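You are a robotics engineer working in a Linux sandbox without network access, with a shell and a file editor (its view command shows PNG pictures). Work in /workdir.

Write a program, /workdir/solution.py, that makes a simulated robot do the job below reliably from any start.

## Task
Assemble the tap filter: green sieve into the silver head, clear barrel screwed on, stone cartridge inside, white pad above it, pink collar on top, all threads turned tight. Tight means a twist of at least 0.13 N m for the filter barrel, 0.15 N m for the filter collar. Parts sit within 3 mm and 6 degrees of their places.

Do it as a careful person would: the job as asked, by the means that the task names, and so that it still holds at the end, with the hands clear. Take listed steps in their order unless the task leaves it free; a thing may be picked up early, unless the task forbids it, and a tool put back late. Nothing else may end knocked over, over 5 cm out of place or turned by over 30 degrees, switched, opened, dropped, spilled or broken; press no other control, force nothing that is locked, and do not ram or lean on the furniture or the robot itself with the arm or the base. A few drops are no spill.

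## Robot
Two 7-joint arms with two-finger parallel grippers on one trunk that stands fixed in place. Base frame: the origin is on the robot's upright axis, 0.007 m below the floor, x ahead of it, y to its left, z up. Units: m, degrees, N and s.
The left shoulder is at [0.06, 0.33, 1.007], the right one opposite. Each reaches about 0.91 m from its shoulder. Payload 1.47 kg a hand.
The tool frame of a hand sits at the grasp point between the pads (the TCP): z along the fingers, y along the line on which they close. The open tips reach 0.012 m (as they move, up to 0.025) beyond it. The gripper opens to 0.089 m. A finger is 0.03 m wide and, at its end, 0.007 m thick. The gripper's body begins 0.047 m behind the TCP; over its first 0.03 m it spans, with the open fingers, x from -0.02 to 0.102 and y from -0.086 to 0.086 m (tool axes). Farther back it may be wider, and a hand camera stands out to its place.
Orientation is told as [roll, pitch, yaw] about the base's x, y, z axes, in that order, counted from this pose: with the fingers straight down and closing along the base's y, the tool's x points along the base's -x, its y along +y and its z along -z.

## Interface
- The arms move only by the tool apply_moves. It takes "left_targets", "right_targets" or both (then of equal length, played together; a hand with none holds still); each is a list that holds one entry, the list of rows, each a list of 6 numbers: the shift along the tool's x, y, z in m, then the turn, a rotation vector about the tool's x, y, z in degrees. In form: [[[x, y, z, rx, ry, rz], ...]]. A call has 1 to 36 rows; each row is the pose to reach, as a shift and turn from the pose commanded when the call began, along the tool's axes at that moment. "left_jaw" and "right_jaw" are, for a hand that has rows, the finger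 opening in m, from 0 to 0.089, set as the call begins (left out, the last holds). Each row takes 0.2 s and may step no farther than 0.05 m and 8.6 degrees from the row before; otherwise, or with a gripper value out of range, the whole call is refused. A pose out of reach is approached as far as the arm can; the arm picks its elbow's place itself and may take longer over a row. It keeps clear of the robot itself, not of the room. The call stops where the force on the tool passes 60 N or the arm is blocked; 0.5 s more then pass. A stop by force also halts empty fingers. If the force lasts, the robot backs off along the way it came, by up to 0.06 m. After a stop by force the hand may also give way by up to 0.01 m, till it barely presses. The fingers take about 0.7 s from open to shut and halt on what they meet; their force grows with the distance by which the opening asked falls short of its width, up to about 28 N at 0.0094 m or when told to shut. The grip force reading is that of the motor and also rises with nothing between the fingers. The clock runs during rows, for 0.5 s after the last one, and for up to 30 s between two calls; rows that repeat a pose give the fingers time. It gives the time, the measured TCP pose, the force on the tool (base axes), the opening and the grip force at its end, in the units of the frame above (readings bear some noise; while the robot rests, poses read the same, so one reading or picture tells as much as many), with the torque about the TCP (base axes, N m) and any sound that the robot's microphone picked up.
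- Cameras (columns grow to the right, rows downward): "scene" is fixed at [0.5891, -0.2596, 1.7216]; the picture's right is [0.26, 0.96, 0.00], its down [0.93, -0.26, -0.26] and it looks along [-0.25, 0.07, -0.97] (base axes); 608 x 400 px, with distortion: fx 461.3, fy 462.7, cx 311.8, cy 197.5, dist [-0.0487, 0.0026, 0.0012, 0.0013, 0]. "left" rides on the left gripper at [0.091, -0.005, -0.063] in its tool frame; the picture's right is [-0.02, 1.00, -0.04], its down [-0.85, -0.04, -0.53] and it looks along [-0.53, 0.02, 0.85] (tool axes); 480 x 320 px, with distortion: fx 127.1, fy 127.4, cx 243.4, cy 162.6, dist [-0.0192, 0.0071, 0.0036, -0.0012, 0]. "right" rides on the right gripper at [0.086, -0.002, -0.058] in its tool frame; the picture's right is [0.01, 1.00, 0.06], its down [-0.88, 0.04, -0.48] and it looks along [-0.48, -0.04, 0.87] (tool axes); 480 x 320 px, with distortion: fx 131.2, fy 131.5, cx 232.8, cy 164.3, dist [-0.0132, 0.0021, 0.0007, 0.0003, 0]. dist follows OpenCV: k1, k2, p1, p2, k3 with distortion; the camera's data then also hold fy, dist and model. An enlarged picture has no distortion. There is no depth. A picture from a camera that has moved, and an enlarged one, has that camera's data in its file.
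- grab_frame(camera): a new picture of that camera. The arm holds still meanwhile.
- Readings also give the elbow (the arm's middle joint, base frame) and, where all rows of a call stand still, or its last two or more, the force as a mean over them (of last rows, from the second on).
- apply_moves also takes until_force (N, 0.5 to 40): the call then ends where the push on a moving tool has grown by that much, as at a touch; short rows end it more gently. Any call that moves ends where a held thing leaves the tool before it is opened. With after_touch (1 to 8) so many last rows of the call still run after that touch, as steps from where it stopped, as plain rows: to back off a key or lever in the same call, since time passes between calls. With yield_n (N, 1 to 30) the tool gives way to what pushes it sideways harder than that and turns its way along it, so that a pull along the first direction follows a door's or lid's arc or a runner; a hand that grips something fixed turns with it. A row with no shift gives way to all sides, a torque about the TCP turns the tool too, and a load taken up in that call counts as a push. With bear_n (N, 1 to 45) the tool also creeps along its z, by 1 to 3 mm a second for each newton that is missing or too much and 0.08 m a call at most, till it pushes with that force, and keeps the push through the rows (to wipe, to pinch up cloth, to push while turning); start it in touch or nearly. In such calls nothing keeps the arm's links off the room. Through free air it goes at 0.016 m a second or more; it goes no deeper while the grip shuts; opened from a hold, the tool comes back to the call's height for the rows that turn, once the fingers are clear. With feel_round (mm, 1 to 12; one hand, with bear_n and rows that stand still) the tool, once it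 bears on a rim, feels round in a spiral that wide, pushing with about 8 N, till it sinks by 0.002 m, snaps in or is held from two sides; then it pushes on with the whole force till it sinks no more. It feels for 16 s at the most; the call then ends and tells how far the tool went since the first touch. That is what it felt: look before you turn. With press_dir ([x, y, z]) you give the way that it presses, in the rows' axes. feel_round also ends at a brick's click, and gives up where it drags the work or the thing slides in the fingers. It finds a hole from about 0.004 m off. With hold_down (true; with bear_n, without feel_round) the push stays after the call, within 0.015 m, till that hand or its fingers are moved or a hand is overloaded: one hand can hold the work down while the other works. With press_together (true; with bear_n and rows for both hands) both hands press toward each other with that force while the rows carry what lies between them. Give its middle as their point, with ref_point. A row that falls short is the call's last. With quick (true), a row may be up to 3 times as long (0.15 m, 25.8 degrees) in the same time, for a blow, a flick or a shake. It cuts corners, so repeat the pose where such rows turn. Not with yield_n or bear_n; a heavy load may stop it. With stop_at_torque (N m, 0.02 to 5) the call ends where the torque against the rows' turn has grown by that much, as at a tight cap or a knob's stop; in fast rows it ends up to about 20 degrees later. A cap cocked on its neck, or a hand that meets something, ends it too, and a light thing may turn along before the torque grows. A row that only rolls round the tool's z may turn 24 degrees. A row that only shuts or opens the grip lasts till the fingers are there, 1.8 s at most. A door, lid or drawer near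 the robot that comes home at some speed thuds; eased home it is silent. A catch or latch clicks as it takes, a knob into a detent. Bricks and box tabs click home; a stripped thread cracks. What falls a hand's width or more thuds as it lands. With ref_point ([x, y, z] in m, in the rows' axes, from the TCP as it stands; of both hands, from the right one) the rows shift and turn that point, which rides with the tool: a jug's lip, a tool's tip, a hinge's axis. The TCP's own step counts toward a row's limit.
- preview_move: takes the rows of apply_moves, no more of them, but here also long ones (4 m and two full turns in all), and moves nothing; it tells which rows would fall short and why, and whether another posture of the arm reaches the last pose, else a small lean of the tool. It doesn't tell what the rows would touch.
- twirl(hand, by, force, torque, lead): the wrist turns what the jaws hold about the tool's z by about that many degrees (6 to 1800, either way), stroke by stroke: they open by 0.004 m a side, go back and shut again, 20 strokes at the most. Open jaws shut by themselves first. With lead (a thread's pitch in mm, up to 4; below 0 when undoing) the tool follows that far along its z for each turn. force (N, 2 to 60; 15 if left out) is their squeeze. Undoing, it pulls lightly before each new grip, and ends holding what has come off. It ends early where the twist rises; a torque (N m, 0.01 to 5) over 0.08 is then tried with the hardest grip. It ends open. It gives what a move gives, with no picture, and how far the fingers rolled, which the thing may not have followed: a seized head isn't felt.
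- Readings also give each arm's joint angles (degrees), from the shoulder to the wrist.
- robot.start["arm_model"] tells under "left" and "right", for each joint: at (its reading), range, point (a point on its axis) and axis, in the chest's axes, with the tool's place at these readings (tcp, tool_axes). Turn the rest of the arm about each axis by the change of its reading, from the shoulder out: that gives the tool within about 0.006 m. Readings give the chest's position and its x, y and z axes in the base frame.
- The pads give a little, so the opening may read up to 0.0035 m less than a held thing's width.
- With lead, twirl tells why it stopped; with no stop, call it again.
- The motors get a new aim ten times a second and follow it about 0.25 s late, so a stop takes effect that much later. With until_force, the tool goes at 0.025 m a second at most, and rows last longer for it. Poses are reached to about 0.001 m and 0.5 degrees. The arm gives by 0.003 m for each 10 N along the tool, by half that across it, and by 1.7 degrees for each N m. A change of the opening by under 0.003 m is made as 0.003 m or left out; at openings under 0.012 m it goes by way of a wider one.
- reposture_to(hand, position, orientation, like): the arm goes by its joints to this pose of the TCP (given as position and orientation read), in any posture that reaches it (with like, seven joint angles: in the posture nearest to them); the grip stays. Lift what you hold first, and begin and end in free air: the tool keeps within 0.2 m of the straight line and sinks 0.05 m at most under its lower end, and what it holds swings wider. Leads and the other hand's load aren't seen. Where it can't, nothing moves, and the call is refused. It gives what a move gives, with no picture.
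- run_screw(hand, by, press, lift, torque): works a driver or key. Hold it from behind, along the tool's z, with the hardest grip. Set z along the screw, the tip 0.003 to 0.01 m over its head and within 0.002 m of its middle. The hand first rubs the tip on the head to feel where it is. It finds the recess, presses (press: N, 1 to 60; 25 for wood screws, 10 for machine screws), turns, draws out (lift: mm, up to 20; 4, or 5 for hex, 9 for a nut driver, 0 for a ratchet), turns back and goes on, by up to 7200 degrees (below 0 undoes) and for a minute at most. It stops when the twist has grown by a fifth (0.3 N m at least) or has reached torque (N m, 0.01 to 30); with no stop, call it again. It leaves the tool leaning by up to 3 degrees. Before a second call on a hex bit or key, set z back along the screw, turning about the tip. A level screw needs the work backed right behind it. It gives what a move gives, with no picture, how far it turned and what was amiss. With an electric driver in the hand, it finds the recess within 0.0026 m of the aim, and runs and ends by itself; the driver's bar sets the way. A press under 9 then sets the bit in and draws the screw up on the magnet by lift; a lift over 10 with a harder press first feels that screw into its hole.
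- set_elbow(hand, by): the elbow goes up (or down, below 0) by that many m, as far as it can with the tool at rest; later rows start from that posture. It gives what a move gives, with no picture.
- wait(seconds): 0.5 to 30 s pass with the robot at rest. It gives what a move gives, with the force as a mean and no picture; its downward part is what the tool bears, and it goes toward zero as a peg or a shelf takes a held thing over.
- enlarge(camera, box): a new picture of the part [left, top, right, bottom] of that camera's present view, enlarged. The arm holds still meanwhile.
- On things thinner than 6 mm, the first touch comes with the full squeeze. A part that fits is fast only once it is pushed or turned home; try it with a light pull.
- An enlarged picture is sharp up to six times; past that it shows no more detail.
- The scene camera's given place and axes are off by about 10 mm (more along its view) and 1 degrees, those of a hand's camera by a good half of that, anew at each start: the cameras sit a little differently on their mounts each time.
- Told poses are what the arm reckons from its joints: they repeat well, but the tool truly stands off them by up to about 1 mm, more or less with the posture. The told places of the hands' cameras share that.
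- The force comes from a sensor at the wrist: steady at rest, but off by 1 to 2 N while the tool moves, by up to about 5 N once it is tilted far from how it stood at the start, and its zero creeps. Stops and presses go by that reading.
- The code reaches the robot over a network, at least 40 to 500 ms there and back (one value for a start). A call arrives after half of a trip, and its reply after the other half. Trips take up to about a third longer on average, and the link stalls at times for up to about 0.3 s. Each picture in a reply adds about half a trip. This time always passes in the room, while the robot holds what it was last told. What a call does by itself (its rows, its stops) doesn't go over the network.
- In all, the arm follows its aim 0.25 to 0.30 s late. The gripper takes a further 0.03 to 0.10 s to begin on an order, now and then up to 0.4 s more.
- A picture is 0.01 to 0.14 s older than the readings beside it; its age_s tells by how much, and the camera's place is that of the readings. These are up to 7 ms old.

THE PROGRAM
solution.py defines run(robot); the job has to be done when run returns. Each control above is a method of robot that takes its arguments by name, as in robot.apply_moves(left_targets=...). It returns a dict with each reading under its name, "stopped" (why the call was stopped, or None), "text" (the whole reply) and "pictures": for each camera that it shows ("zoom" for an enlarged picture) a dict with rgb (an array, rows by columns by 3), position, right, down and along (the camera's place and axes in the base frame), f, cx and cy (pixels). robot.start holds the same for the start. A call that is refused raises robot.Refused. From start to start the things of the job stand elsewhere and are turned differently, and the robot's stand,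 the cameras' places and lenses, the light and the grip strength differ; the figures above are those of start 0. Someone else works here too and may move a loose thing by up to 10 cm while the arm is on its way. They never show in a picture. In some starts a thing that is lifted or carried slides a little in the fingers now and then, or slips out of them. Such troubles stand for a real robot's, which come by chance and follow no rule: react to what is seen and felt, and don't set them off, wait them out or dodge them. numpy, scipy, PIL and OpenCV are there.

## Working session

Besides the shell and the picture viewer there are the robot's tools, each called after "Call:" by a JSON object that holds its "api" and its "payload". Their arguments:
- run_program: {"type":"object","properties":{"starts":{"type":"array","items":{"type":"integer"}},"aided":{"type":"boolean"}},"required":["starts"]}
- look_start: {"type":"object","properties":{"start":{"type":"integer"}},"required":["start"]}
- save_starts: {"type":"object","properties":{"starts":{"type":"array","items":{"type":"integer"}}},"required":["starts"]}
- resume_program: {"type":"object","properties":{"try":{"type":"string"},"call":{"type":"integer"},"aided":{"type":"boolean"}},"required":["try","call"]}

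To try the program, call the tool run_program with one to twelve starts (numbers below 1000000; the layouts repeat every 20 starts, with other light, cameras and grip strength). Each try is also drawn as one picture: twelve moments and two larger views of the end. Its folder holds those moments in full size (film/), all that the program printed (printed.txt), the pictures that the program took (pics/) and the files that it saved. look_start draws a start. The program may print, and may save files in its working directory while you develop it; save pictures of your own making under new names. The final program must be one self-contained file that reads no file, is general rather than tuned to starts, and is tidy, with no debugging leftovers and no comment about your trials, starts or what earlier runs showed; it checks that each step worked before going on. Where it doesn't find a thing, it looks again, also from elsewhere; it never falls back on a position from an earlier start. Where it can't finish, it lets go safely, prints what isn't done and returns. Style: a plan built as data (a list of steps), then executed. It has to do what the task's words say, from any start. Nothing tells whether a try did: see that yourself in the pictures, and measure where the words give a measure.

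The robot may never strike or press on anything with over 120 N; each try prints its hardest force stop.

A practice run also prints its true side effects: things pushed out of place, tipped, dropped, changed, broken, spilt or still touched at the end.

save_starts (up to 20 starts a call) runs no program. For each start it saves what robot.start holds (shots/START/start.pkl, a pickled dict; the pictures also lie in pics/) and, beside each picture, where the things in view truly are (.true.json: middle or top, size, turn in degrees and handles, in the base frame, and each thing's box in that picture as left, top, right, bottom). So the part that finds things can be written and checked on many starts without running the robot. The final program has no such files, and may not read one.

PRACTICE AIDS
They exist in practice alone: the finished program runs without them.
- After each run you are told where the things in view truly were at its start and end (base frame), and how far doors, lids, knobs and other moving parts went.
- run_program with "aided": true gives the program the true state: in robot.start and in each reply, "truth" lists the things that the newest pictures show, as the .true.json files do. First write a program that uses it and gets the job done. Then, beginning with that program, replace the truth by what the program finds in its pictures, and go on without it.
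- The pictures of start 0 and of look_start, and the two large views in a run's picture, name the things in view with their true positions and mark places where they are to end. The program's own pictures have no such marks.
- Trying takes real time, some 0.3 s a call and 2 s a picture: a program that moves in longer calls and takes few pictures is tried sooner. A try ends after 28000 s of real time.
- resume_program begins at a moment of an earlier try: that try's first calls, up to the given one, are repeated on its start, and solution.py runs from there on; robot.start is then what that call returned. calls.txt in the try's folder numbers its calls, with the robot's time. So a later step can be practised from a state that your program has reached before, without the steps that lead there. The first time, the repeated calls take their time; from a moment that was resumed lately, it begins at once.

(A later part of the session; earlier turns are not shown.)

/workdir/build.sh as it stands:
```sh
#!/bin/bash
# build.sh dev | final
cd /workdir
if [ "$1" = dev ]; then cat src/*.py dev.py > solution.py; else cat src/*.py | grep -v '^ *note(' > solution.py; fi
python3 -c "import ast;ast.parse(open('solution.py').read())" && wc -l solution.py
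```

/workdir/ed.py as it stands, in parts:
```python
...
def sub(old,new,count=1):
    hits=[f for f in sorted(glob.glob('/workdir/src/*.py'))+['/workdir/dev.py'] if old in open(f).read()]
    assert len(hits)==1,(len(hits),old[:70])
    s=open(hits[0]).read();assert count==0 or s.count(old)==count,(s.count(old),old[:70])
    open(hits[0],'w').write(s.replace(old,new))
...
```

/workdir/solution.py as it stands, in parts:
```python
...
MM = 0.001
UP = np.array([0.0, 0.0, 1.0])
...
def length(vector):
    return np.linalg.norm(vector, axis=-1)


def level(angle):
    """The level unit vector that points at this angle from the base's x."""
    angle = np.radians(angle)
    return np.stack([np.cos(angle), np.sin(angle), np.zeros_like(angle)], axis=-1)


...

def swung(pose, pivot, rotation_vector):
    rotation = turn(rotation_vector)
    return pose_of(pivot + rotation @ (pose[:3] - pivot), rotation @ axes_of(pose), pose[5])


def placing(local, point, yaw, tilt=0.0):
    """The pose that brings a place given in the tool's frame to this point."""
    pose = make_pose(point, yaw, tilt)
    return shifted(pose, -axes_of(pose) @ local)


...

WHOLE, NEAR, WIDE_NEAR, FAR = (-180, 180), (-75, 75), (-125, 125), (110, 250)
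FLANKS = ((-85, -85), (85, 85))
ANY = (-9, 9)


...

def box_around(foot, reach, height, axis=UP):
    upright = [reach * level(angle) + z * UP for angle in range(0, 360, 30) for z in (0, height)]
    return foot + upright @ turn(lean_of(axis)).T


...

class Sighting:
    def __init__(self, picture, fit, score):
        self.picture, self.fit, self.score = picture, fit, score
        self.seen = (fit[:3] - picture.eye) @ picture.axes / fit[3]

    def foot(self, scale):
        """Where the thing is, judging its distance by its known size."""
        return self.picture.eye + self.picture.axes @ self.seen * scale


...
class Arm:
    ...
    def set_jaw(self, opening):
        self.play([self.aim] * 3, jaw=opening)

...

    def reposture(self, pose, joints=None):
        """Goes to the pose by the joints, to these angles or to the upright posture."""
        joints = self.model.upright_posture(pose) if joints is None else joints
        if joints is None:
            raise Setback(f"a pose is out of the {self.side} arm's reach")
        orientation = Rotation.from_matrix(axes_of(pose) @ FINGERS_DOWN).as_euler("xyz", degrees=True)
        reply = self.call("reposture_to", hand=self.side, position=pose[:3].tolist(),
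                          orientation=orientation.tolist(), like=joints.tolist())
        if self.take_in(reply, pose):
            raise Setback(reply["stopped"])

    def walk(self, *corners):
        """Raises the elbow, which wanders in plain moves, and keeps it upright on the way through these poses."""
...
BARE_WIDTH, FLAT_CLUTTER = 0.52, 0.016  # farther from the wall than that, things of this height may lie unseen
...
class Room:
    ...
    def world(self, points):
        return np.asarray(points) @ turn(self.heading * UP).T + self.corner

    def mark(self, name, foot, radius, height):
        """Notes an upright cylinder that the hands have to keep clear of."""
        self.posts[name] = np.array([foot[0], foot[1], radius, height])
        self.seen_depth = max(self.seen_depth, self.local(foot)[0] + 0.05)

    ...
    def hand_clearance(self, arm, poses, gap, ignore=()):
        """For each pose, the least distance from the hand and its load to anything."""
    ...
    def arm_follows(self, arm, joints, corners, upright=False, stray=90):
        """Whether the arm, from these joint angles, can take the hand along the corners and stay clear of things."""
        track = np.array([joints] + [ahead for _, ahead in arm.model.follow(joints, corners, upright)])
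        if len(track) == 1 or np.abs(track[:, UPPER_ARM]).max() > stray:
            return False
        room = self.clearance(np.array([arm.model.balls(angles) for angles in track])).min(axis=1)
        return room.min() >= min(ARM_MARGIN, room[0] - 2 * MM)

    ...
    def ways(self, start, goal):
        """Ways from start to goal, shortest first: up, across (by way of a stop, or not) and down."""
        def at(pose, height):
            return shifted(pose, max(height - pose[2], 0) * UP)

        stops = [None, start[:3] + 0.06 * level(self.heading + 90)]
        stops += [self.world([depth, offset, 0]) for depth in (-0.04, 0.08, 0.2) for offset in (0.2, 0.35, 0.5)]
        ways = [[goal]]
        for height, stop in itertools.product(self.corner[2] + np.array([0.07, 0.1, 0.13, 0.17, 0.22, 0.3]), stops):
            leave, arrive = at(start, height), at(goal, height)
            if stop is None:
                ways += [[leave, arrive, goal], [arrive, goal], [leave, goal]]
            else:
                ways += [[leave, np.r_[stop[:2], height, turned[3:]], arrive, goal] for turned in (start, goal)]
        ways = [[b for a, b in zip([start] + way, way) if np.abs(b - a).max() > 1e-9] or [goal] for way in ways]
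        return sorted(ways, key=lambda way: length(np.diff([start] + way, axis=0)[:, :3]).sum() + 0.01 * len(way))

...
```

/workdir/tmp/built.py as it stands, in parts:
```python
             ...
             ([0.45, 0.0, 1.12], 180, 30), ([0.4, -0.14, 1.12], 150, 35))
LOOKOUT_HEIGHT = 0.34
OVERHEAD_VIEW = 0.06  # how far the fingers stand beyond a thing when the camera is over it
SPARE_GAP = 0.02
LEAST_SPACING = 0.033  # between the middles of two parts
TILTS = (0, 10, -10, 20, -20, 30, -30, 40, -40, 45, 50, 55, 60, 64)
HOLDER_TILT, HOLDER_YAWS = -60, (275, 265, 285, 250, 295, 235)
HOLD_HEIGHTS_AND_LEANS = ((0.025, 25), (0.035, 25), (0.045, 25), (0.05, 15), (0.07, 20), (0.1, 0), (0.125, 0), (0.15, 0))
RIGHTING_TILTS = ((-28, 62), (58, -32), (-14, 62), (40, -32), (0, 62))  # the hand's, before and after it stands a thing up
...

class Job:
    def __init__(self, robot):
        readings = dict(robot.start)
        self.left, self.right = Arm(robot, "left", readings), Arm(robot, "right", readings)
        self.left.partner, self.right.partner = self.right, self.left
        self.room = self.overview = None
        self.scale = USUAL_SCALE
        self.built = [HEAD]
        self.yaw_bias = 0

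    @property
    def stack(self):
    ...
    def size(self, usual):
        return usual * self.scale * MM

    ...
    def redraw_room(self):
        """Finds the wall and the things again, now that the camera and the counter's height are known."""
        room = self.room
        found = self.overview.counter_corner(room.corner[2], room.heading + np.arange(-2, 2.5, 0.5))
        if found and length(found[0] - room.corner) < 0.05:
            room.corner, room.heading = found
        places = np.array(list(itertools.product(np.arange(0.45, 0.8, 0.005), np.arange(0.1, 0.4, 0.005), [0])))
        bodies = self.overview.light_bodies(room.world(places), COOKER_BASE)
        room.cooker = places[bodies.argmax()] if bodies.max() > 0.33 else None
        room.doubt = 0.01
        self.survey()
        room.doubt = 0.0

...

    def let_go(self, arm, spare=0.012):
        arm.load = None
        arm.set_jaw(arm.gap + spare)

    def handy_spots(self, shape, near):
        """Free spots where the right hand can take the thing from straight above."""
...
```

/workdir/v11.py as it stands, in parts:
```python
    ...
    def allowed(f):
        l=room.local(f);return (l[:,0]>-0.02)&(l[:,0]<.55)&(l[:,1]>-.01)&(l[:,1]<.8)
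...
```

```bash
cd /workdir && sed -n 401,760p src/50_job.py; cat dev.py
```

```text
    def can_work_at(self, spot, spare=0.02):
        """Whether both hands can do all their work on the filter at this spot, with so much room and reach to spare."""
        room, yaws = self.room, self.stroke(spot)
        if room.local(spot)[0] < 0.04 or room.clearance(np.r_[spot, 0.04], [HEAD.name]) < spare or len(yaws) < 22:
            return False
        further = spot - spare * level(self.right.easy_yaw(spot))
        sweep = [make_pose(further + height * UP, yaws[end])
                 for height, end in ((0.17, 0), (0.04, 0), (0.04, -1), (0.17, -1))]
        views = ([make_pose(spot + (OVERHEAD_VIEW + spare) * level(yaw) + height * UP, yaw) for height in (0.06, 0.12)]
                 for yaw in yaws[:-LEAST_STROKE])
        return (room.allows(self.right, sweep, 0.05, [HEAD.name]) and any(self.holds(spot)) and any(self.holds(further))
                and any(room.allows(self.right, view, 0.075, [HEAD.name]) for view in views))

    def make_room(self):
        """Moves the head, with what is on it, to where both hands have room, unless it has that already."""
        foot = self.room.foot(HEAD.name)
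        if self.can_work_at(foot, spare=0.01):
            return
        spots = self.room.free_spots((2 * self.room.world([0.13, 0.34, 0]) + foot) / 3, 0.06, [HEAD.name])
        spots = list(itertools.islice(filter(self.can_work_at, spots), 4))
        if not spots:
            raise Setback("there is no free spot to work on")
        self.set_down(self.lift(self.stack), spots)
        self.rest(self.left)

    def bring_over(self, part, yaws):
        """Fetches the part and holds it just over the filter's opening. Returns the middle of that opening."""
        self.take(part)
        arm, load = self.right, self.right.load
        foot, rim = self.room.foot(HEAD.name), self.size(self.stack.height) * UP
        over = foot + rim + 0.014 * UP
        paths = ([load.pose(place, yaw) for place in (over + OVERHEAD_VIEW * level(yaw), over, foot + rim)]
                 for yaw in yaws(foot))
        self.reach(arm, paths, self.gap_for(part), [HEAD.name])
        foot = self.sight(arm, self.stack, foot).fit[:3]
        self.mark(self.stack, foot)
        if part is not PAD:
            self.check_load()
        arm.line_up(foot + rim + 0.005 * UP)
        return foot + rim

    def drop_in(self, part):
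        """Lowers a loose insert into the opening, lets it go and feels that it is home."""
        arm = self.right
        if part not in self.built:
            self.lower_into(self.bring_over(part, arm.yaws))
            self.let_go(arm)
            self.built.append(part)
            arm.move(shifted(arm.aim, 0.05 * UP))
        self.check_insert(part)

    def lower_into(self, opening):
        """Lowers the load until the fingertips are at the rim. Where it catches, it steps away from that side."""
        arm, above = self.right, self.right.aim
        depth = opening[2] + finger_reach(arm.gap) + MM
        for _ in range(4):
            free = arm.reading("torque")
            if not arm.feel(shifted(above, (depth - above[2]) * UP), slow=0.03) or arm.position[2] < depth + 2.5 * MM:
                return
            side = level(bearing(np.cross(UP, arm.reading("torque") - free)))
            note("RIM", arm.load.shape.name, arm.reading("torque") - free, arm.reading("force"), (arm.load_foot - opening) / MM, side)
            above = shifted(above, -0.7 * MM * side)
            arm.move(above)
        raise Setback(f"the {arm.load.shape.name} catches on the rim")

    def check_insert(self, part):
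        foot, top = self.look_at_filter().fit[:3], self.size(part.seat + part.height)
        height = self.feel_height([foot], top - 0.006, top + 0.008, [HEAD.name])
        if height is None:
            self.built.remove(part)
            raise Setback(f"the {part.name} is not in the filter")
        proud = height - foot[2] - top
        note("proud", part.name, proud / MM)
        if abs(proud) > 2.5 * MM:
            raise Setback(f"the {part.name} sits {proud / MM:+.0f} mm off its height")

    def look_at_filter(self):
        arm, foot = self.right, self.room.foot(HEAD.name)
        above = foot + (self.size(self.stack.height) + 0.06) * UP
        yaws = sorted(arm.yaws(foot), key=lambda yaw: abs(yaw - arm.aim[5] - self.yaw_bias))
        self.reach(arm, ([make_pose(above + 0.02 * level(yaw), yaw)] for yaw in yaws), 0.06)
        sighting = self.sight(arm, self.stack, foot)
        self.mark(self.stack, sighting.fit[:3])
        return sighting

    def screw_on(self, part):
        """Sets a threaded part on the filter and runs it down until the head turns along."""
        if part in self.built:
            return
        arm, yaws = self.right, self.stroke(self.room.foot(HEAD.name))
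        opening = self.bring_over(part, lambda _: yaws[:-LEAST_STROKE])
        load = arm.load
        note("hover", _head_seen(self))
        if not arm.feel(shifted(arm.aim, -0.013 * UP), slow=0.013):
            raise Setback(f"the {part.name} met no thread")
        note("caught", _head_seen(self))
        note("touch", part.name, ((arm.position + arm.axes @ load.foot) - opening) / MM)
        foot = np.r_[opening[:2], arm.position[2] - load.foot[2]]
        sunk = self.turn_down(load, foot, [arm.aim[5]] + [yaw for yaw in yaws if yaw < arm.aim[5] - 1])
        foot[2] -= sunk
        note("first stroke", sunk / MM, (foot[2] - opening[2]) / MM)
        if max(sunk, opening[2] - foot[2]) < MM:
            raise Setback(f"the {part.name} rides on the rim")
        self.built.append(part)
        self.mark(self.stack, foot)
        seat, advance = self.room.corner[2] + self.size(part.seat), PITCH * (yaws[0] - yaws[-1]) / 360
        for _ in range(9):
            self.let_go(arm)
            arm.move(load.pose(foot, yaws[0]))
            arm.squeeze(self.size(part.width))
            sunk = self.turn_down(load, foot, yaws)
            foot[2] -= sunk
            note("stroke", (foot[2] - seat) / MM, sunk / advance)
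            if foot[2] < seat - MM or (foot[2] < seat + 2 * MM and sunk < 0.6 * advance):
                break
        self.let_go(arm, SPARE_GAP)
        arm.move(shifted(arm.aim, 0.055 * UP))

    def turn_down(self, load, foot, yaws):
        """One stroke that bears lightly on the thread and follows it. Returns how far the part sank."""
        arm = self.right
        poses = [load.pose(foot - (BEARING + PITCH * (yaws[0] - yaw) / 360) * UP, yaw) for yaw in yaws]
        arm.play(poses[:1] * 2)
        height = arm.position[2]
        arm.play(poses[1:], stop_at_torque=FIRM_TWIST)
        note("turned", arm.reading("force"), arm.reading("torque"), (arm.position - arm.aim[:3]) / MM)
        sunk = height - arm.position[2]
        arm.move(load.pose(foot - sunk * UP, arm.aim[5]))
        return sunk

    def tighten(self, torque):
        """Lifts the filter by its topmost part, holds the head with the left hand and twists."""
        right, left, spot = self.right, self.left, self.room.foot(HEAD.name)
        if not self.pick(right, self.stack, [0]):
            raise Setback("the filter cannot be gripped from above")
        load = right.load
        for hold in self.holds(spot):
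            if (self.try_reach(right, [[hold.leaning(load.pose(hold.foot, end)) for end in hold.stroke]], right.gap)
                    and self.try_reach(left, [self.holder_path(hold)], 0.075, [HEAD.name])):
                break
        else:
            raise Setback("there is no room to hold the filter with both hands")
        note("hold", hold.foot[2] - spot[2], hold.lean, hold.yaw)
        self.check_load()
        hold = replace(hold, foot=right.load_foot)
        away, grip = self.holder_path(hold)
        if left.feel(grip):
            raise Setback("the left fingers met something on their way to the head")
        self.twist(hold, torque)
        left.move(away)
        self.rest(left)
        self.set_down(right, [spot])

    def twist(self, hold, torque):
        """Turns against the left hand's hold, stroke by stroke, until the thread bears well over the torque."""
        right, left, load = self.right, self.left, self.right.load
        (first, last), strokes_over_torque = hold.stroke, 0

        def pose(yaw):
            return hold.leaning(load.pose(hold.foot, yaw))

        def resistance():
            return -right.reading("torque") @ right.axes[:, 2]
        for _ in range(24):
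            zero = resistance()
            left.squeeze(self.size(HEAD.width))
            note("held", zero, right.reading("force"), right.reading("torque"), left.gap)
            right.play([pose(yaw) for yaw in np.arange(first, last, -2.5)], stop_at_torque=0.06)
            while resistance() - zero < FIRM_TWIST and right.aim[5] > last:
                right.play([pose(right.aim[5] - 1.5)])
                note("twist", first - right.aim[5], resistance() - zero)
            borne = resistance()
            left.set_jaw(0.075)
            borne -= resistance()
            note("released", borne, resistance())
            strokes_over_torque += borne > 1.25 * torque
            if borne > 1.6 * torque or strokes_over_torque == 2:
                return
            right.move(pose(first))
        raise Setback("the thread does not get tight")

    def inspect(self):
        """Checks that the filter stands upright and is as tall as it should be."""
        sighting = self.look_at_filter()
        foot = sighting.foot(self.scale)
        proud = foot[2] - self.room.corner[2]
        note("inspect", proud / MM)
        if abs(proud) > 3 * MM:
            raise Setback(f"the {self.built[-1].name} sits {proud / MM:+.0f} mm off its height")
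        sieve = fits_at([foot + self.size(SIEVE.seat) * UP], self.scale)[0]
        if self.built[-1] is BARREL and not sighting.picture.looks_like(SIEVE, sieve):
            raise Setback("the sieve is no longer to be seen in the head")

    def withdraw(self):
        self.rest(self.left)
        self.rest(self.right)

    # ---- after a setback

    def free_hands(self):
        """Lets go of everything safely and draws back."""
        for arm in (self.left, self.right):
            if not arm.load:
                self.let_go(arm, SPARE_GAP if arm.gap > 0.01 else 0)
            if arm.position[2] < self.room.corner[2] + 0.21:
                arm.play(self.room.way_back(arm, 0.02 if arm.load else 0.07))
                arm.take_aim_from_readings()
            if arm.load:
                self.room.posts.pop(arm.load.shape.name, None)
                self.set_down(arm, itertools.chain(self.handy_spots(arm.load.shape, arm.position),
                                                   self.room.free_spots(arm.position, 0.035)))
            self.rest(self.left)

    def look_for_lying(self, shape, place):
        """Looks down on this place. If the thing lies there on its side, marks it and returns its foot and its top."""
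        arm, room, place = self.right, self.room, np.r_[place[:2], self.room.corner[2]]
        views = ([make_pose(place + 0.14 * UP + beyond * level(yaw), yaw)]
                 for beyond in (OVERHEAD_VIEW, 0, -OVERHEAD_VIEW) for yaw in arm.yaws(place))
        if shape.height < 0.6 * shape.width or not self.try_reach(arm, views, OPEN):
            return None
        picture = arm.close_up(box_around(place, 0.1, 0.05))
        sighting = picture.find_lying(shape, place[2], self.scale, lambda places: length(places - place) < 0.13)
        if sighting is None:
            return None
        foot = sighting.fit[:3]
        top = foot + self.size(shape.height) * turn(np.r_[sighting.fit[4:], 0]) @ UP
        note("lying", shape.name, sighting.score, (foot + top) / 2 - place, bearing(top - foot))
        room.mark(shape.name, (foot + top) / 2, self.size(np.hypot(shape.width, shape.height)) / 2, self.size(shape.width))
        return foot, top

    def pick_lying(self, shape, ways_up):
        """Grips a lying thing so that tilting the hand brings it about upright, in one of these ways (foot, top)."""
        arm, width, height = self.right, self.size(shape.width), self.size(shape.grip + 4)
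        tips = (finger_reach(width) - 4 * MM) * UP
        for (foot, top), (lying_tilt, tilt) in itertools.product(ways_up, RIGHTING_TILTS):
            axis = level(bearing(top - foot))
            yaw = nearest_angle(bearing(axis * (lying_tilt - tilt)), arm.easy_yaw(foot))
            grasp = placing(tips, foot + height * axis, yaw, lying_tilt)
            path = [backed(grasp, 0.07), grasp, shifted(grasp, 0.03 * UP)]
            if self.try_reach(arm, [path], self.gap_for(shape), [shape.name]):
                note("righting", lying_tilt, yaw - arm.easy_yaw(foot))
                if arm.feel(grasp) and length(arm.position - grasp[:3]) > 3 * MM:
                    raise Setback(f"the fingers met something beside the {shape.name}")
                arm.squeeze(width)
                up = UP @ axes_of(make_pose(foot, yaw, tilt))
                arm.load = Load(shape, self.scale, tilt, foot=tips - height * up, axis=up, seen_foot=None)
                del self.room.posts[shape.name]
                return arm.move(path[-1], step=0.01)
        raise Setback(f"the {shape.name} lies where the right hand cannot get at it")

    def stand_up(self, shape, place):
        """Stands a thing that fell at this place on its foot again, if it lies on its side."""
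        if not self.look_for_lying(shape, place):
            return
        loose = shape.name != HEAD.name
        if loose:
            self.make_room()
        ends = self.look_for_lying(shape, self.room.foot(shape.name))
        if ends:
            # A loose part looks alike at both ends; its foot is likely the end that is nearer to where it came down.
            likely = sorted(ends, key=lambda end: length(end - place))
            self.pick_lying(shape, [likely, likely[::-1]] if loose else [ends])
            self.set_down(self.right, self.handy_spots(shape, place))

    def recover(self):
        """Gets ready for another try, which grips things from another side."""
        self.yaw_bias = {0: 50, 50: -50, -50: 0}[self.yaw_bias]
        if self.room:
            self.free_hands()
            self.room.leeway = 0.0
            for arm in (self.left, self.right):
                if arm.dropped:
                    self.stand_up(*arm.dropped)
                    arm.dropped = None
            self.survey()
            if not self.room.doubt:
                self.make_room()

    def give_up(self):
        if self.room:
            self.free_hands()
            self.withdraw()


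# ---------------------------------------------------------------- the plan


@dataclass(frozen=True)
class Step:
    what: str
    action: callable
    arguments: tuple = ()


PLAN = [
    Step("find the counter", Job.find_room),
    Step("find the parts", Job.survey),
    Step("feel the counter's height", Job.feel_counter),
    Step("calibrate the right camera", Job.calibrate, ("right",)),
    Step("measure where things stand", Job.redraw_room),
    Step("stand the head where there is room", Job.make_room),
    Step("put the sieve into the head", Job.drop_in, (SIEVE,)),
    Step("screw the barrel on", Job.screw_on, (BARREL,)),
    Step("turn the barrel tight", Job.tighten, (0.13,)),
    Step("check the barrel's seat", Job.inspect),
    Step("put the cartridge into the barrel", Job.drop_in, (CARTRIDGE,)),
    Step("lay the pad on the cartridge", Job.drop_in, (PAD,)),
    Step("screw the collar on", Job.screw_on, (COLLAR,)),
    Step("turn the collar tight", Job.tighten, (0.15,)),
    Step("check the collar's seat", Job.inspect),
    Step("take the hands away", Job.withdraw),
]
GIVE_UP = Step("let go safely", Job.give_up)
TRIES_PER_STEP = 6


def attempt(job, step, recover_first=False):
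    """Tries the step once. Returns whether it worked."""
    try:
        if recover_first:
            job.recover()
        step.action(job, *step.arguments)
    except Setback as setback:
        print(f"Setback while trying to {step.what}: {setback}")
        return False
    return True


def carry_out(job, step):
    return any(attempt(job, step, recover_first=tries > 0) for tries in range(TRIES_PER_STEP))


def run(robot):
    job = Job(robot)
    for index, step in enumerate(PLAN):
        if not carry_out(job, step):
            attempt(job, GIVE_UP)
            print("Not done:", "; ".join(undone.what for undone in PLAN[index:]))
            return
    print("The tap filter is assembled.")


# ======== development wrapper: logs only
import json as _json, time as _time, traceback as _tb
_LOG = open("log.txt", "w")
_T = {}
np.set_printoptions(suppress=True, precision=2, linewidth=200)
def note(*a):
    _LOG.write("   " + " ".join("%.3f" % x if isinstance(x, (float, np.floating)) else str(x) for x in a) + "\n"); _LOG.flush()
class _Spy:
    def __init__(s, robot): s.r = robot; s.start = robot.start; s.Refused = robot.Refused; s.n = 0; s.t = 0; s.z = 0
    def __getattr__(s, k):
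        def f(**kw):
            r = getattr(s.r, k)(**kw); s.n += 1; s.t = r.get("time_s", s.t)
            s.z = getattr(s, "z", 0) + (k == "enlarge")
            for t in r.get("truth") or []: _T[t["name"].split()[-1]] = t
            if r.get("stopped") and "until_force" not in kw: note("call", s.n, k, "STOPPED", r["stopped"][:110])
            txt = r.get("text", "")
            for w in ("leant", "short", "thud", "crack", "sound", "heard", "click"):
                if w in txt: i = txt.index(w); note("call", s.n, "TEXT", txt[max(0, i - 60):i + 80].replace("\n", " | ")); break
            return r
        return f
_run, _carry = run, carry_out
def _state(job):
    if "head" not in _T: return
    h = np.array(_T["head"]["centre"]); out = []
    for p in job.built:
        t = _T.get(p.name)
        if t: out.append("%s%s t%s" % (p.name[:3], np.r_[(np.array(t["centre"]) - h)[:2] * 1e3, (t["foot_top_z"][0] - _T["head"]["foot_top_z"][0]) * 1e3 - p.seat * job.scale].round(0), t.get("tilt")))
    note("TRUE", *out)
def _err(job):
    if "head" in _T and job.room:
        note("MAP", *["%s%s" % (n[:3], ((job.room.foot(n) - _T[n]["centre"])[:2] * 1e3).round(0)) for n in job.room.posts if n in _T and n != "jug"],
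             "z0 %.1f" % ((job.room.corner[2] - _T["head"]["foot_top_z"][0]) * 1e3), "scale %.3f/%.3f" % (job.scale, np.mean([_T[p.name]["size"][0] / p.width * 1e3 for p in (HEAD, SIEVE, CARTRIDGE, PAD) if p.name in _T])))
def carry_out(job, step):
    _LOG.write("## call %d t=%.0f cpu=%.0f %s\n" % (_SPY.n, _SPY.t, _time.process_time(), step.what))
    ok = _carry(job, step)
    if step.action in (Job.survey, Job.redraw_room): _err(job)
    elif step.action in (Job.drop_in, Job.inspect): _state(job)
    return ok
_init = Setback.__init__
def _si(self, *a):
    _init(self, *a); note("SETBACK call", _SPY.n, "zoom", _SPY.z, a[0][:120], "<", " ".join(f.name for f in _tb.extract_stack()[-6:-1]))
def _si2(self, *a):
    _si(self, *a)
    if _JOB and any(w in a[0] for w in ("free way", "neither", "no room", "no free", "not found")):
        import pickle
        j = _JOB[0]; arms = {s: {k: (dict(vars(v), shape=v.shape.name) if k == "load" and v else v) for k, v in vars(getattr(j, s)).items() if k not in ("robot", "model", "readings", "lens", "partner")} for s in ("left", "right")}
        start = dict(_SPY.start); start["pictures"] = {k: {**v, "rgb": v["rgb"][:1]} for k, v in start["pictures"].items()}
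        pickle.dump(dict(start=start, readings={k: v for k, v in j.left.readings.items() if k != "pictures"}, arms=arms, room=vars(j.room), scale=j.scale, built=[p.name for p in j.built]), open("state%d.pkl" % _SPY.n, "wb"))
Setback.__init__ = _si2
_JOB = []
_ji = Job.__init__
def _j(self, robot): _ji(self, robot); _JOB.append(self)
Job.__init__ = _j
def _head_seen(job):
    foot = job.room.foot("head"); p = job.right.close_up(box_around(foot, 0.03, 0.03))
    fit, score = p.refine(HEAD.rings[1:3], np.r_[foot, job.scale, 0, 0], (0, 1), (3.0, 1.2, 0.6))
    return ((fit[:3] - foot) @ job.right.axes / MM)[:2]
_close = Job.close_on
def _c(self, arm, shape, above, grasp):
    note("pick", shape.name, arm.side, "call", _SPY.n, "uv", self.room.local(grasp[:3])[:2], "yaw-easy %.0f tilt %.0f" % (grasp[5] - arm.easy_yaw(grasp), grasp[3:5] @ level(grasp[5] + 90)[:2]), arm.joints.round().astype(int))
    _close(self, arm, shape, above, grasp)
Job.close_on = _c
_PL = []
_play = Arm.play
def _p(self, poses, jaw=None, **o):
    q, a = self.joints, self.aim; r = _play(self, poses, jaw, **o)
    if not r: _PL.append((self.side, q, a, np.array(poses), self.joints))
    return r
Arm.play = _p
def run(robot):
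    global _SPY
    _SPY = _Spy(robot)
    _run(_SPY)
    import pickle; pickle.dump((robot.start["arm_model"], _PL), open("plays.pkl", "wb"))
    _LOG.write("## end call %d t=%.0f cpu=%.0f\n" % (_SPY.n, _SPY.t, _time.process_time())); _LOG.flush()
TRIES_PER_STEP = 6
```

```bash
cd /workdir && cat ed.py && ./build.sh final && awk 'length > 120 {print FILENAME": "FNR": "length": "$0}' solution.py; python3 -m pyflakes solution.py 2>&1 | head; python3 - <<'E'
import ast,re,collections
src=open('/workdir/solution.py').read()
t=ast.parse(src)
words=collections.Counter(re.findall(r'[A-Za-z_]\w*',src))
names=set()
for n in ast.walk(t):
    if isinstance(n,(ast.FunctionDef,ast.ClassDef)): names.add(n.name)
    if isinstance(n,ast.Name) and isinstance(n.ctx,ast.Store): names.add(n.id)
    if isinstance(n,ast.Attribute) and isinstance(n.ctx,ast.Store): names.add(n.attr)
    if isinstance(n,ast.arg): names.add(n.arg)
print([n for n in names if words[n]<2])
for f in ast.walk(t):
    if isinstance(f,ast.FunctionDef):
        st={n.id for n in ast.walk(f) if isinstance(n,ast.Name) and isinstance(n.ctx,ast.Store)}|{a.arg for a in f.args.args}
        ld={n.id for n in ast.walk(f) if isinstance(n,ast.Name) and isinstance(n.ctx,ast.Load)}
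        u=st-ld-{'_'}
        if u: print(f.name,u)
E
```

```text
import glob
def sub(old,new,count=1):
    hits=[f for f in sorted(glob.glob('/workdir/src/*.py'))+['/workdir/dev.py'] if old in open(f).read()]
    assert len(hits)==1,(len(hits),old[:70])
    s=open(hits[0]).read();assert count==0 or s.count(old)==count,(s.count(old),old[:70])
    open(hits[0],'w').write(s.replace(old,new))
def block(start,end,new):
    hits=[f for f in sorted(glob.glob('/workdir/src/*.py')) if start in open(f).read()]
    assert len(hits)==1,(len(hits),start)
    s=open(hits[0]).read();a=s.index(start);b=s.index(end,a+1)
    open(hits[0],'w').write(s[:a]+new+s[b:])
1555 solution.py
solution.py: 162: 123: JUG_HANDLE = MM * np.vstack([np.linspace((66, 132), (82, 132), 5), np.linspace((95, 110), (95, 35), 10)])  # radius, height
solution.py: 397: 123:         return np.r_[np.cross(feet - foot, rays).ravel() / 0.002, ((feet - foot) * rays).sum(axis=1) / 0.012, unknowns[:6]]
solution.py: 780: 124:             return self.hand_clearance(arm, pose, arm.gap)[0] > least and self.arm_follows(arm, arm.joints, [arm.aim, pose])
solution.py: 830: 121:         spots = self.world(list(itertools.product(np.arange(0.05, 0.28, 0.015), np.arange(0.13, BARE_WIDTH, 0.02), [0])))
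solution.py: 846: 121: HOLD_HEIGHTS_AND_LEANS = ((0.025, 25), (0.035, 25), (0.045, 25), (0.05, 15), (0.07, 20), (0.1, 0), (0.125, 0), (0.15, 0))
solution.py: 847: 123: RIGHTING_TILTS = ((-28, 62), (58, -32), (-14, 62), (40, -32), (0, 62))  # the hand's, before and after it stands a thing up
solution.py: 961: 131:                 return np.all([allowed(shape, places)] + [length(places - foot) > LEAST_SPACING for foot in feet.values()], axis=0)
solution.py: 1213: 122:         runs = [[yaw for yaw, _ in run] for good, run in itertools.groupby(zip(yaws, free), lambda pair: pair[1]) if good]
solution.py: 1444: 123:         room.mark(shape.name, (foot + top) / 2, self.size(np.hypot(shape.width, shape.height)) / 2, self.size(shape.width))
python3.13: No module named pyflakes
[]
let_go {'self'}
```

```bash
cd /workdir && cp -r src tmp/src_048 && python3 - <<'E'
from ed import *
sub('''JUG_HANDLE = MM * np.vstack([np.linspace((66, 132), (82, 132), 5), np.linspace((95, 110), (95, 35), 10)])  # radius, height
JUG_EARS = (("handle", 0.088), ("spout", -0.06))
COOKER_BASE, COOKER_REACH = 102, 0.14
''','''
# The course of the jug's handle as radius and height, and how far handle and spout stand off the jug's axis.
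JUG_HANDLE = MM * np.vstack([np.linspace((66, 132), (82, 132), 5), np.linspace((95, 110), (95, 35), 10)])
JUG_EARS = (("handle", 0.088), ("spout", -0.06))
COOKER_BASE = 102    # mm: the radius at which the cooker at the counter's rear stands
COOKER_REACH = 0.14  # how far anything on it stands off its axis
''')
sub('''WHOLE, NEAR, WIDE_NEAR, FAR = (-180, 180), (-75, 75), (-125, 125), (110, 250)
FLANKS = ((-85, -85), (85, 85))
ANY = (-9, 9)
''','''# Arcs of a ring, counted from the side that faces the camera.
WHOLE, NEAR, WIDE_NEAR, FAR = (-180, 180), (-75, 75), (-125, 125), (110, 250)
FLANKS = ((-85, -85), (85, 85))
ANY = (-9, 9)  # a colour range that rules nothing out
''')
sub('''        return np.r_[np.cross(feet - foot, rays).ravel() / 0.002, ((feet - foot) * rays).sum(axis=1) / 0.012, unknowns[:6]]
''','''        across, in_depth = np.cross(feet - foot, rays).ravel(), ((feet - foot) * rays).sum(axis=1)
        return np.r_[across / 0.002, in_depth / 0.012, unknowns[:6]]
''')
sub('''            return self.hand_clearance(arm, pose, arm.gap)[0] > least and self.arm_follows(arm, arm.joints, [arm.aim, pose])
''','''            return (self.hand_clearance(arm, pose, arm.gap)[0] > least
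                    and self.arm_follows(arm, arm.joints, [arm.aim, pose]))
''')
sub('''        spots = self.world(list(itertools.product(np.arange(0.05, 0.28, 0.015), np.arange(0.13, BARE_WIDTH, 0.02), [0])))
''','''        spots = self.world(grid(np.arange(0.05, 0.28, 0.015), np.arange(0.13, BARE_WIDTH, 0.02)))
''')
sub('''        places = np.array(list(itertools.product(np.arange(0.45, 0.8, 0.005), np.arange(0.1, 0.4, 0.005), [0])))
''','''        places = grid(np.arange(0.45, 0.8, 0.005), np.arange(0.1, 0.4, 0.005))
''')
sub('''        stops = [None, start[:3] + 0.06 * level(self.heading + 90)]
        stops += [self.world([depth, offset, 0]) for depth in (-0.04, 0.08, 0.2) for offset in (0.2, 0.35, 0.5)]
''','''        stops = [None, *self.world(grid((-0.04, 0.08, 0.2), (0.2, 0.35, 0.5)))]
''')
sub('''def level(angle):
''','''def grid(xs, ys):
    return np.array(list(itertools.product(xs, ys, [0])))


def level(angle):
''')
sub('''HOLD_HEIGHTS_AND_LEANS = ((0.025, 25), (0.035, 25), (0.045, 25), (0.05, 15), (0.07, 20), (0.1, 0), (0.125, 0), (0.15, 0))
RIGHTING_TILTS = ((-28, 62), (58, -32), (-14, 62), (40, -32), (0, 62))  # the hand's, before and after it stands a thing up
FIRM_TWIST = 0.3
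PITCH, BEARING = 2 * MM, 2.5 * MM
LEAST_STROKE = 10
''','''HOLD_HEIGHTS_AND_LEANS = ((0.025, 25), (0.035, 25), (0.045, 25), (0.05, 15), (0.07, 20),
                          (0.1, 0), (0.125, 0), (0.15, 0))
RIGHTING_TILTS = ((-28, 62), (58, -32), (-14, 62), (40, -32), (0, 62))  # before and after a thing is stood up
FIRM_TWIST = 0.3    # N m: where turning ends
PITCH = 2 * MM      # of both threads
BEARING = 2.5 * MM  # the hand aims this much too low, so that it bears on a thread
LEAST_STROKE = 10   # how many rows of turning have to be left when a part is set on its thread
''')
sub('''                return np.all([allowed(shape, places)] + [length(places - foot) > LEAST_SPACING for foot in feet.values()], axis=0)
''','''                apart = [length(places - foot) > LEAST_SPACING for foot in feet.values()]
                return np.all([allowed(shape, places), *apart], axis=0)
''')
sub('''        runs = [[yaw for yaw, _ in run] for good, run in itertools.groupby(zip(yaws, free), lambda pair: pair[1]) if good]
        return max(runs, key=len, default=[])
''','''        groups = itertools.groupby(zip(yaws, free), key=lambda pair: pair[1])
        return max(([yaw for yaw, _ in group] for is_free, group in groups if is_free), key=len, default=[])
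''')
sub('''        room.mark(shape.name, (foot + top) / 2, self.size(np.hypot(shape.width, shape.height)) / 2, self.size(shape.width))
''','''        diagonal = self.size(np.hypot(shape.width, shape.height))
        room.mark(shape.name, (foot + top) / 2, diagonal / 2, self.size(shape.width))
''')
# let_go belongs to the arm
sub('''    def let_go(self, arm, spare=0.012):
        arm.load = None
        arm.set_jaw(arm.gap + spare)

''','')
sub('''    def reposture(self, pose, joints=None):
''','''    def let_go(self, spare=0.012):
        self.load = None
        self.set_jaw(self.gap + spare)

    def reposture(self, pose, joints=None):
''')
sub('self.let_go(arm, ','arm.let_go(',0)
sub('self.let_go(arm)','arm.let_go()',0)
sub('''class Sighting:
''','''class Sighting:
    """A thing as one picture shows it."""

''')
sub('''class Job:
''','''class Job:
    """What is known of the work so far, and the actions that the plan's steps name."""

''')
sub('''LOOKOUT_HEIGHT = 0.34
OVERHEAD_VIEW = 0.06  # how far the fingers stand beyond a thing when the camera is over it
SPARE_GAP = 0.02
LEAST_SPACING = 0.033  # between the middles of two parts
TILTS = (0, 10, -10, 20, -20, 30, -30, 40, -40, 45, 50, 55, 60, 64)
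HOLDER_TILT, HOLDER_YAWS = -60, (275, 265, 285, 250, 295, 235)
''','''LOOKOUT_HEIGHT = 0.34  # over the counter
OVERHEAD_VIEW = 0.06   # how far the fingers stand beyond a thing when the camera is over it
SPARE_GAP = 0.02       # how much wider than a thing the fingers open for it
LEAST_SPACING = 0.033  # between the middles of two parts
TILTS = (0, 10, -10, 20, -20, 30, -30, 40, -40, 45, 50, 55, 60, 64)  # of a hand that picks, the best first
HOLDER_TILT, HOLDER_YAWS = -60, (275, 265, 285, 250, 295, 235)       # of the left hand when it holds the head
''')
sub('''        self.yaw_bias = 0

''','''        self.yaw_bias = 0  # how far from its easiest yaw a hand likes to grip and look

''')
sub('''def placing(local, point, yaw, tilt=0.0):''','''def placing(local, point, yaw, tilt=0.0):''')
sub('''def swung(pose, pivot, rotation_vector):
''','''def swung(pose, pivot, rotation_vector):
    """The pose turned about this point."""
''')
sub('''def box_around(foot, reach, height, axis=UP):
''','''def box_around(foot, reach, height, axis=UP):
    """Points on both rims of a cylinder."""
''')
E
./build.sh final && awk 'length > 120 {print FILENAME": "FNR": "length": "$0}' solution.py; grep -n "note\|_head_seen" solution.py; cat mock.py | head -80
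```

```text
1574 solution.py
1033:        """Looks whether the thing and its neighbours are still where they were, and notes where they are now."""
1210:        """Looks whether the right hand's load still sits as it was gripped, and notes how it has settled."""
"""kinematic dry run of the plan: python3 mock.py first last [v]"""
import os;os.environ["OMP_NUM_THREADS"]=os.environ["OPENBLAS_NUM_THREADS"]="1"
from data import *
import sys,pickle,time,io,contextlib,traceback
from scipy.spatial.transform import Rotation
S=lib('50');np.set_printoptions(precision=3,suppress=True,linewidth=200)
NAMES=[p.name for p in S.PARTS]
def layout(L):
    T={}
    for f in glob.glob(f'shots/{L}/pics/*.true.json')+glob.glob(f'shots/{L+20}/pics/*.true.json'):
        for t in json.load(open(f))['things']: T[t['name'].split()[-1]]=t
    for f in glob.glob(f'runs/022_start{L+40}/truth0.json'): T.update(json.load(open(f)))
    r=room_of(S,L,ROOMS[str(L)][3])
    uv={k:r.local(np.array(T[k]['centre']))[:2] for k in NAMES+['jug','timer'] if k in T}
    h=T['jug']['yaw']-r.heading if 'jug' in T else 0
    uv['jug']=uv['jug']-.015*S.level(h)[:2] if 'jug' in T else np.array([.42,.33]);uv.setdefault('timer',np.array([.38,.49]))
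    return uv,T['head']['size'][0]/.0477,h
LAY=[layout(L) for L in range(20)]
COOK={6:(.644,.26),7:(.588,.255),0:(.604,.197),1:(.546,.19),2:(.632,.162),3:(.58,.2),4:(.637,.167),5:(.573,.247),8:(.618,.203),9:(.633,.203),10:(.616,.22),11:(.573,.217),12:(.635,.13),13:(.635,.226),14:(.583,.178),15:(.547,.194),16:(.621,.135),17:(.64,.173),18:(.639,.272),19:(.668,.243)}
def scene(seed):
    rng=np.random.default_rng(seed);L=seed%20;r=room_of(S,L,ROOMS[str(L)][3]);uv,scale,h=LAY[L];uv=dict(uv)
    if seed>=40:
        for _ in range(1000):
            uv,_,h=LAY[rng.integers(20)];uv=dict(uv);ps=[uv[n]+rng.normal(0,.01,2) for n in NAMES];ps=[np.maximum(ps[i],[.025,.045]) for i in rng.permutation(6)];uv.update(zip(NAMES,ps))
            w=r.world(np.c_[ps,np.zeros(6)])
            d=np.minimum(*[S.length(w-[.06,y,1.007]) for y in(.33,-.33)])
            if d.max()<0.9 and min(S.length(a-b) for i,a in enumerate(ps) for b in ps[:i])>.053 and S.length(np.array(ps)-uv['jug']-.015*S.level(h)[:2]).min()>.1: break
        scale=rng.uniform(.9,1.04)
    return r,{k:r.world([*v,0]) for k,v in uv.items()},scale,h+r.heading,rng
def mock(seed,verbose=False):
    room,W,scale,handle,rng=scene(seed)
    start=pickle.load(open(f'shots/{seed%20}/start.pkl','rb'))
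    robot=types.SimpleNamespace(start=start,Refused=KeyError);job=S.Job(robot);ev=[]
    def put(a,pose,q):
        R=a.readings;R[a.side+'_position']=pose[:3].copy();R[a.side+'_joint angles']=q
        R[a.side+'_orientation']=Rotation.from_matrix(S.axes_of(pose)@S.FINGERS_DOWN).as_euler('xyz',degrees=True);a.aim=pose
    def play(a,poses,jaw=None,**o):
        if jaw is not None: a.readings[a.side+'_finger_gap']=min(jaw,.089)
        poses=np.array(poses)
        for p in list(poses[::3])+list(poses[-1:]):
            q=a.model.solve(a.joints,p,rounds=30)
            if q is None or q[3]<26: ev.append('short@'+traceback.extract_stack()[-3].name);a.aim=poses[-1];return None
            put(a,p,q)
    S.Arm.play=play
    def reposture(a,pose,q=None): job.hops=getattr(job,"hops",0)+1;put(a,pose,a.model.upright_posture(pose) if q is None else q)
    S.Arm.reposture=reposture
    S.Arm.squeeze=S.Arm.pinch=lambda a,w:a.set_jaw(w)
    def feel(a,goal,slow=0):
        by=traceback.extract_stack()[-2].name
        if by=='feel_height': goal=S.shifted(goal,(.03 if slow>.03 else .006)*S.UP)
        if by=='screw_on': goal=S.shifted(goal,.006*S.UP)
        if by=='set_down': W[a.load.shape.name]=np.r_[(goal[:3]+S.axes_of(goal)@a.load.foot)[:2]+rng.normal(0,.001,2),room.corner[2]]
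        a.play(S.between(a.aim,goal,.01));return by in('feel_height','screw_on','set_down')
    S.Arm.feel=feel
    def find_room(j):
        j.left.reposture(S.make_pose([0.36,0.42,1.08],240));j.right.reposture(S.make_pose([0.42,-0.12,1.09],200,45))
        j.room=S.Room(room.corner.copy(),room.heading);j.scale=scale;j.rest(j.left)
        j.overview=types.SimpleNamespace(counter_corner=lambda *a:None,light_bodies=lambda f,r:1-S.length(f-room.world([*COOK[seed%20],0])))
    pic=types.SimpleNamespace(light_bars=lambda L:0.3*(S.length((L[:,-1]-W["jug"]-0.095*S.level(handle))[:,:2])<.009))
    S.Arm.close_up=lambda a,p:pic
    S.Job.recognise=lambda j,pics,shapes,al:{s.name:W[s.name] for s in shapes} if pics else {}
    S.Job.sight=lambda j,a,sh,foot,d=0:types.SimpleNamespace(fit=np.r_[W[sh.name],scale,0,0],foot=lambda s:W[sh.name],picture=types.SimpleNamespace(looks_like=lambda *a:True))
    S.solve_camera=lambda ss,h:(np.zeros(6),scale,ss[0].fit[:3])
    S.Job.check_load=lambda j:None
    S.Job.twist=lambda j,h,t:(ev.append('h%.0f'%((h.foot[2]-room.corner[2])*1e3)),j.right.move(h.leaning(j.right.load.pose(h.foot,h.stroke[0]-rng.uniform(10,70)))))
    if not hasattr(S,'_co'): S._co=S.Job.close_on
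    def co(j,a,sh,above,grasp):
        t=round(grasp[3:5]@S.level(grasp[5]+90)[:2])
        if t or a.side=='left': ev.append('%s:%s%d'%(sh.name[:3],a.side[0],t))
        S._co(j,a,sh,above,grasp)
    S.Job.close_on=co
    t0=time.process_time();find_room(job);bad=None
    for step in S.PLAN[1:]:
        out=io.StringIO()
        with contextlib.redirect_stdout(out): ok=S.carry_out(job,step)
        if out.getvalue(): ev.append('SB[%s]x%d'%(out.getvalue().split('\n')[0][24:],out.getvalue().count('\n')))
        if not ok: bad=step;break
    return job,W,ev,bad,time.process_time()-t0
S.TRIES_PER_STEP=2;S._head_seen=lambda j:0
def line(seed):
```

```bash
cd /workdir && ./build.sh dev && (time timeout 550 python3 mock.py 0 19) 2>&1 | tail -26
```

```text
1675 solution.py
failed 0 of 19

real	0m35.427s
user	1m7.150s
sys	0m0.118s
```

```bash
cd /workdir && sed -i 's/^TRIES_PER_STEP = 6/TRIES_PER_STEP = 7/' src/50_job.py dev.py && ./build.sh final && cp solution.py tmp/final_049.py
```

```text
1574 solution.py
```

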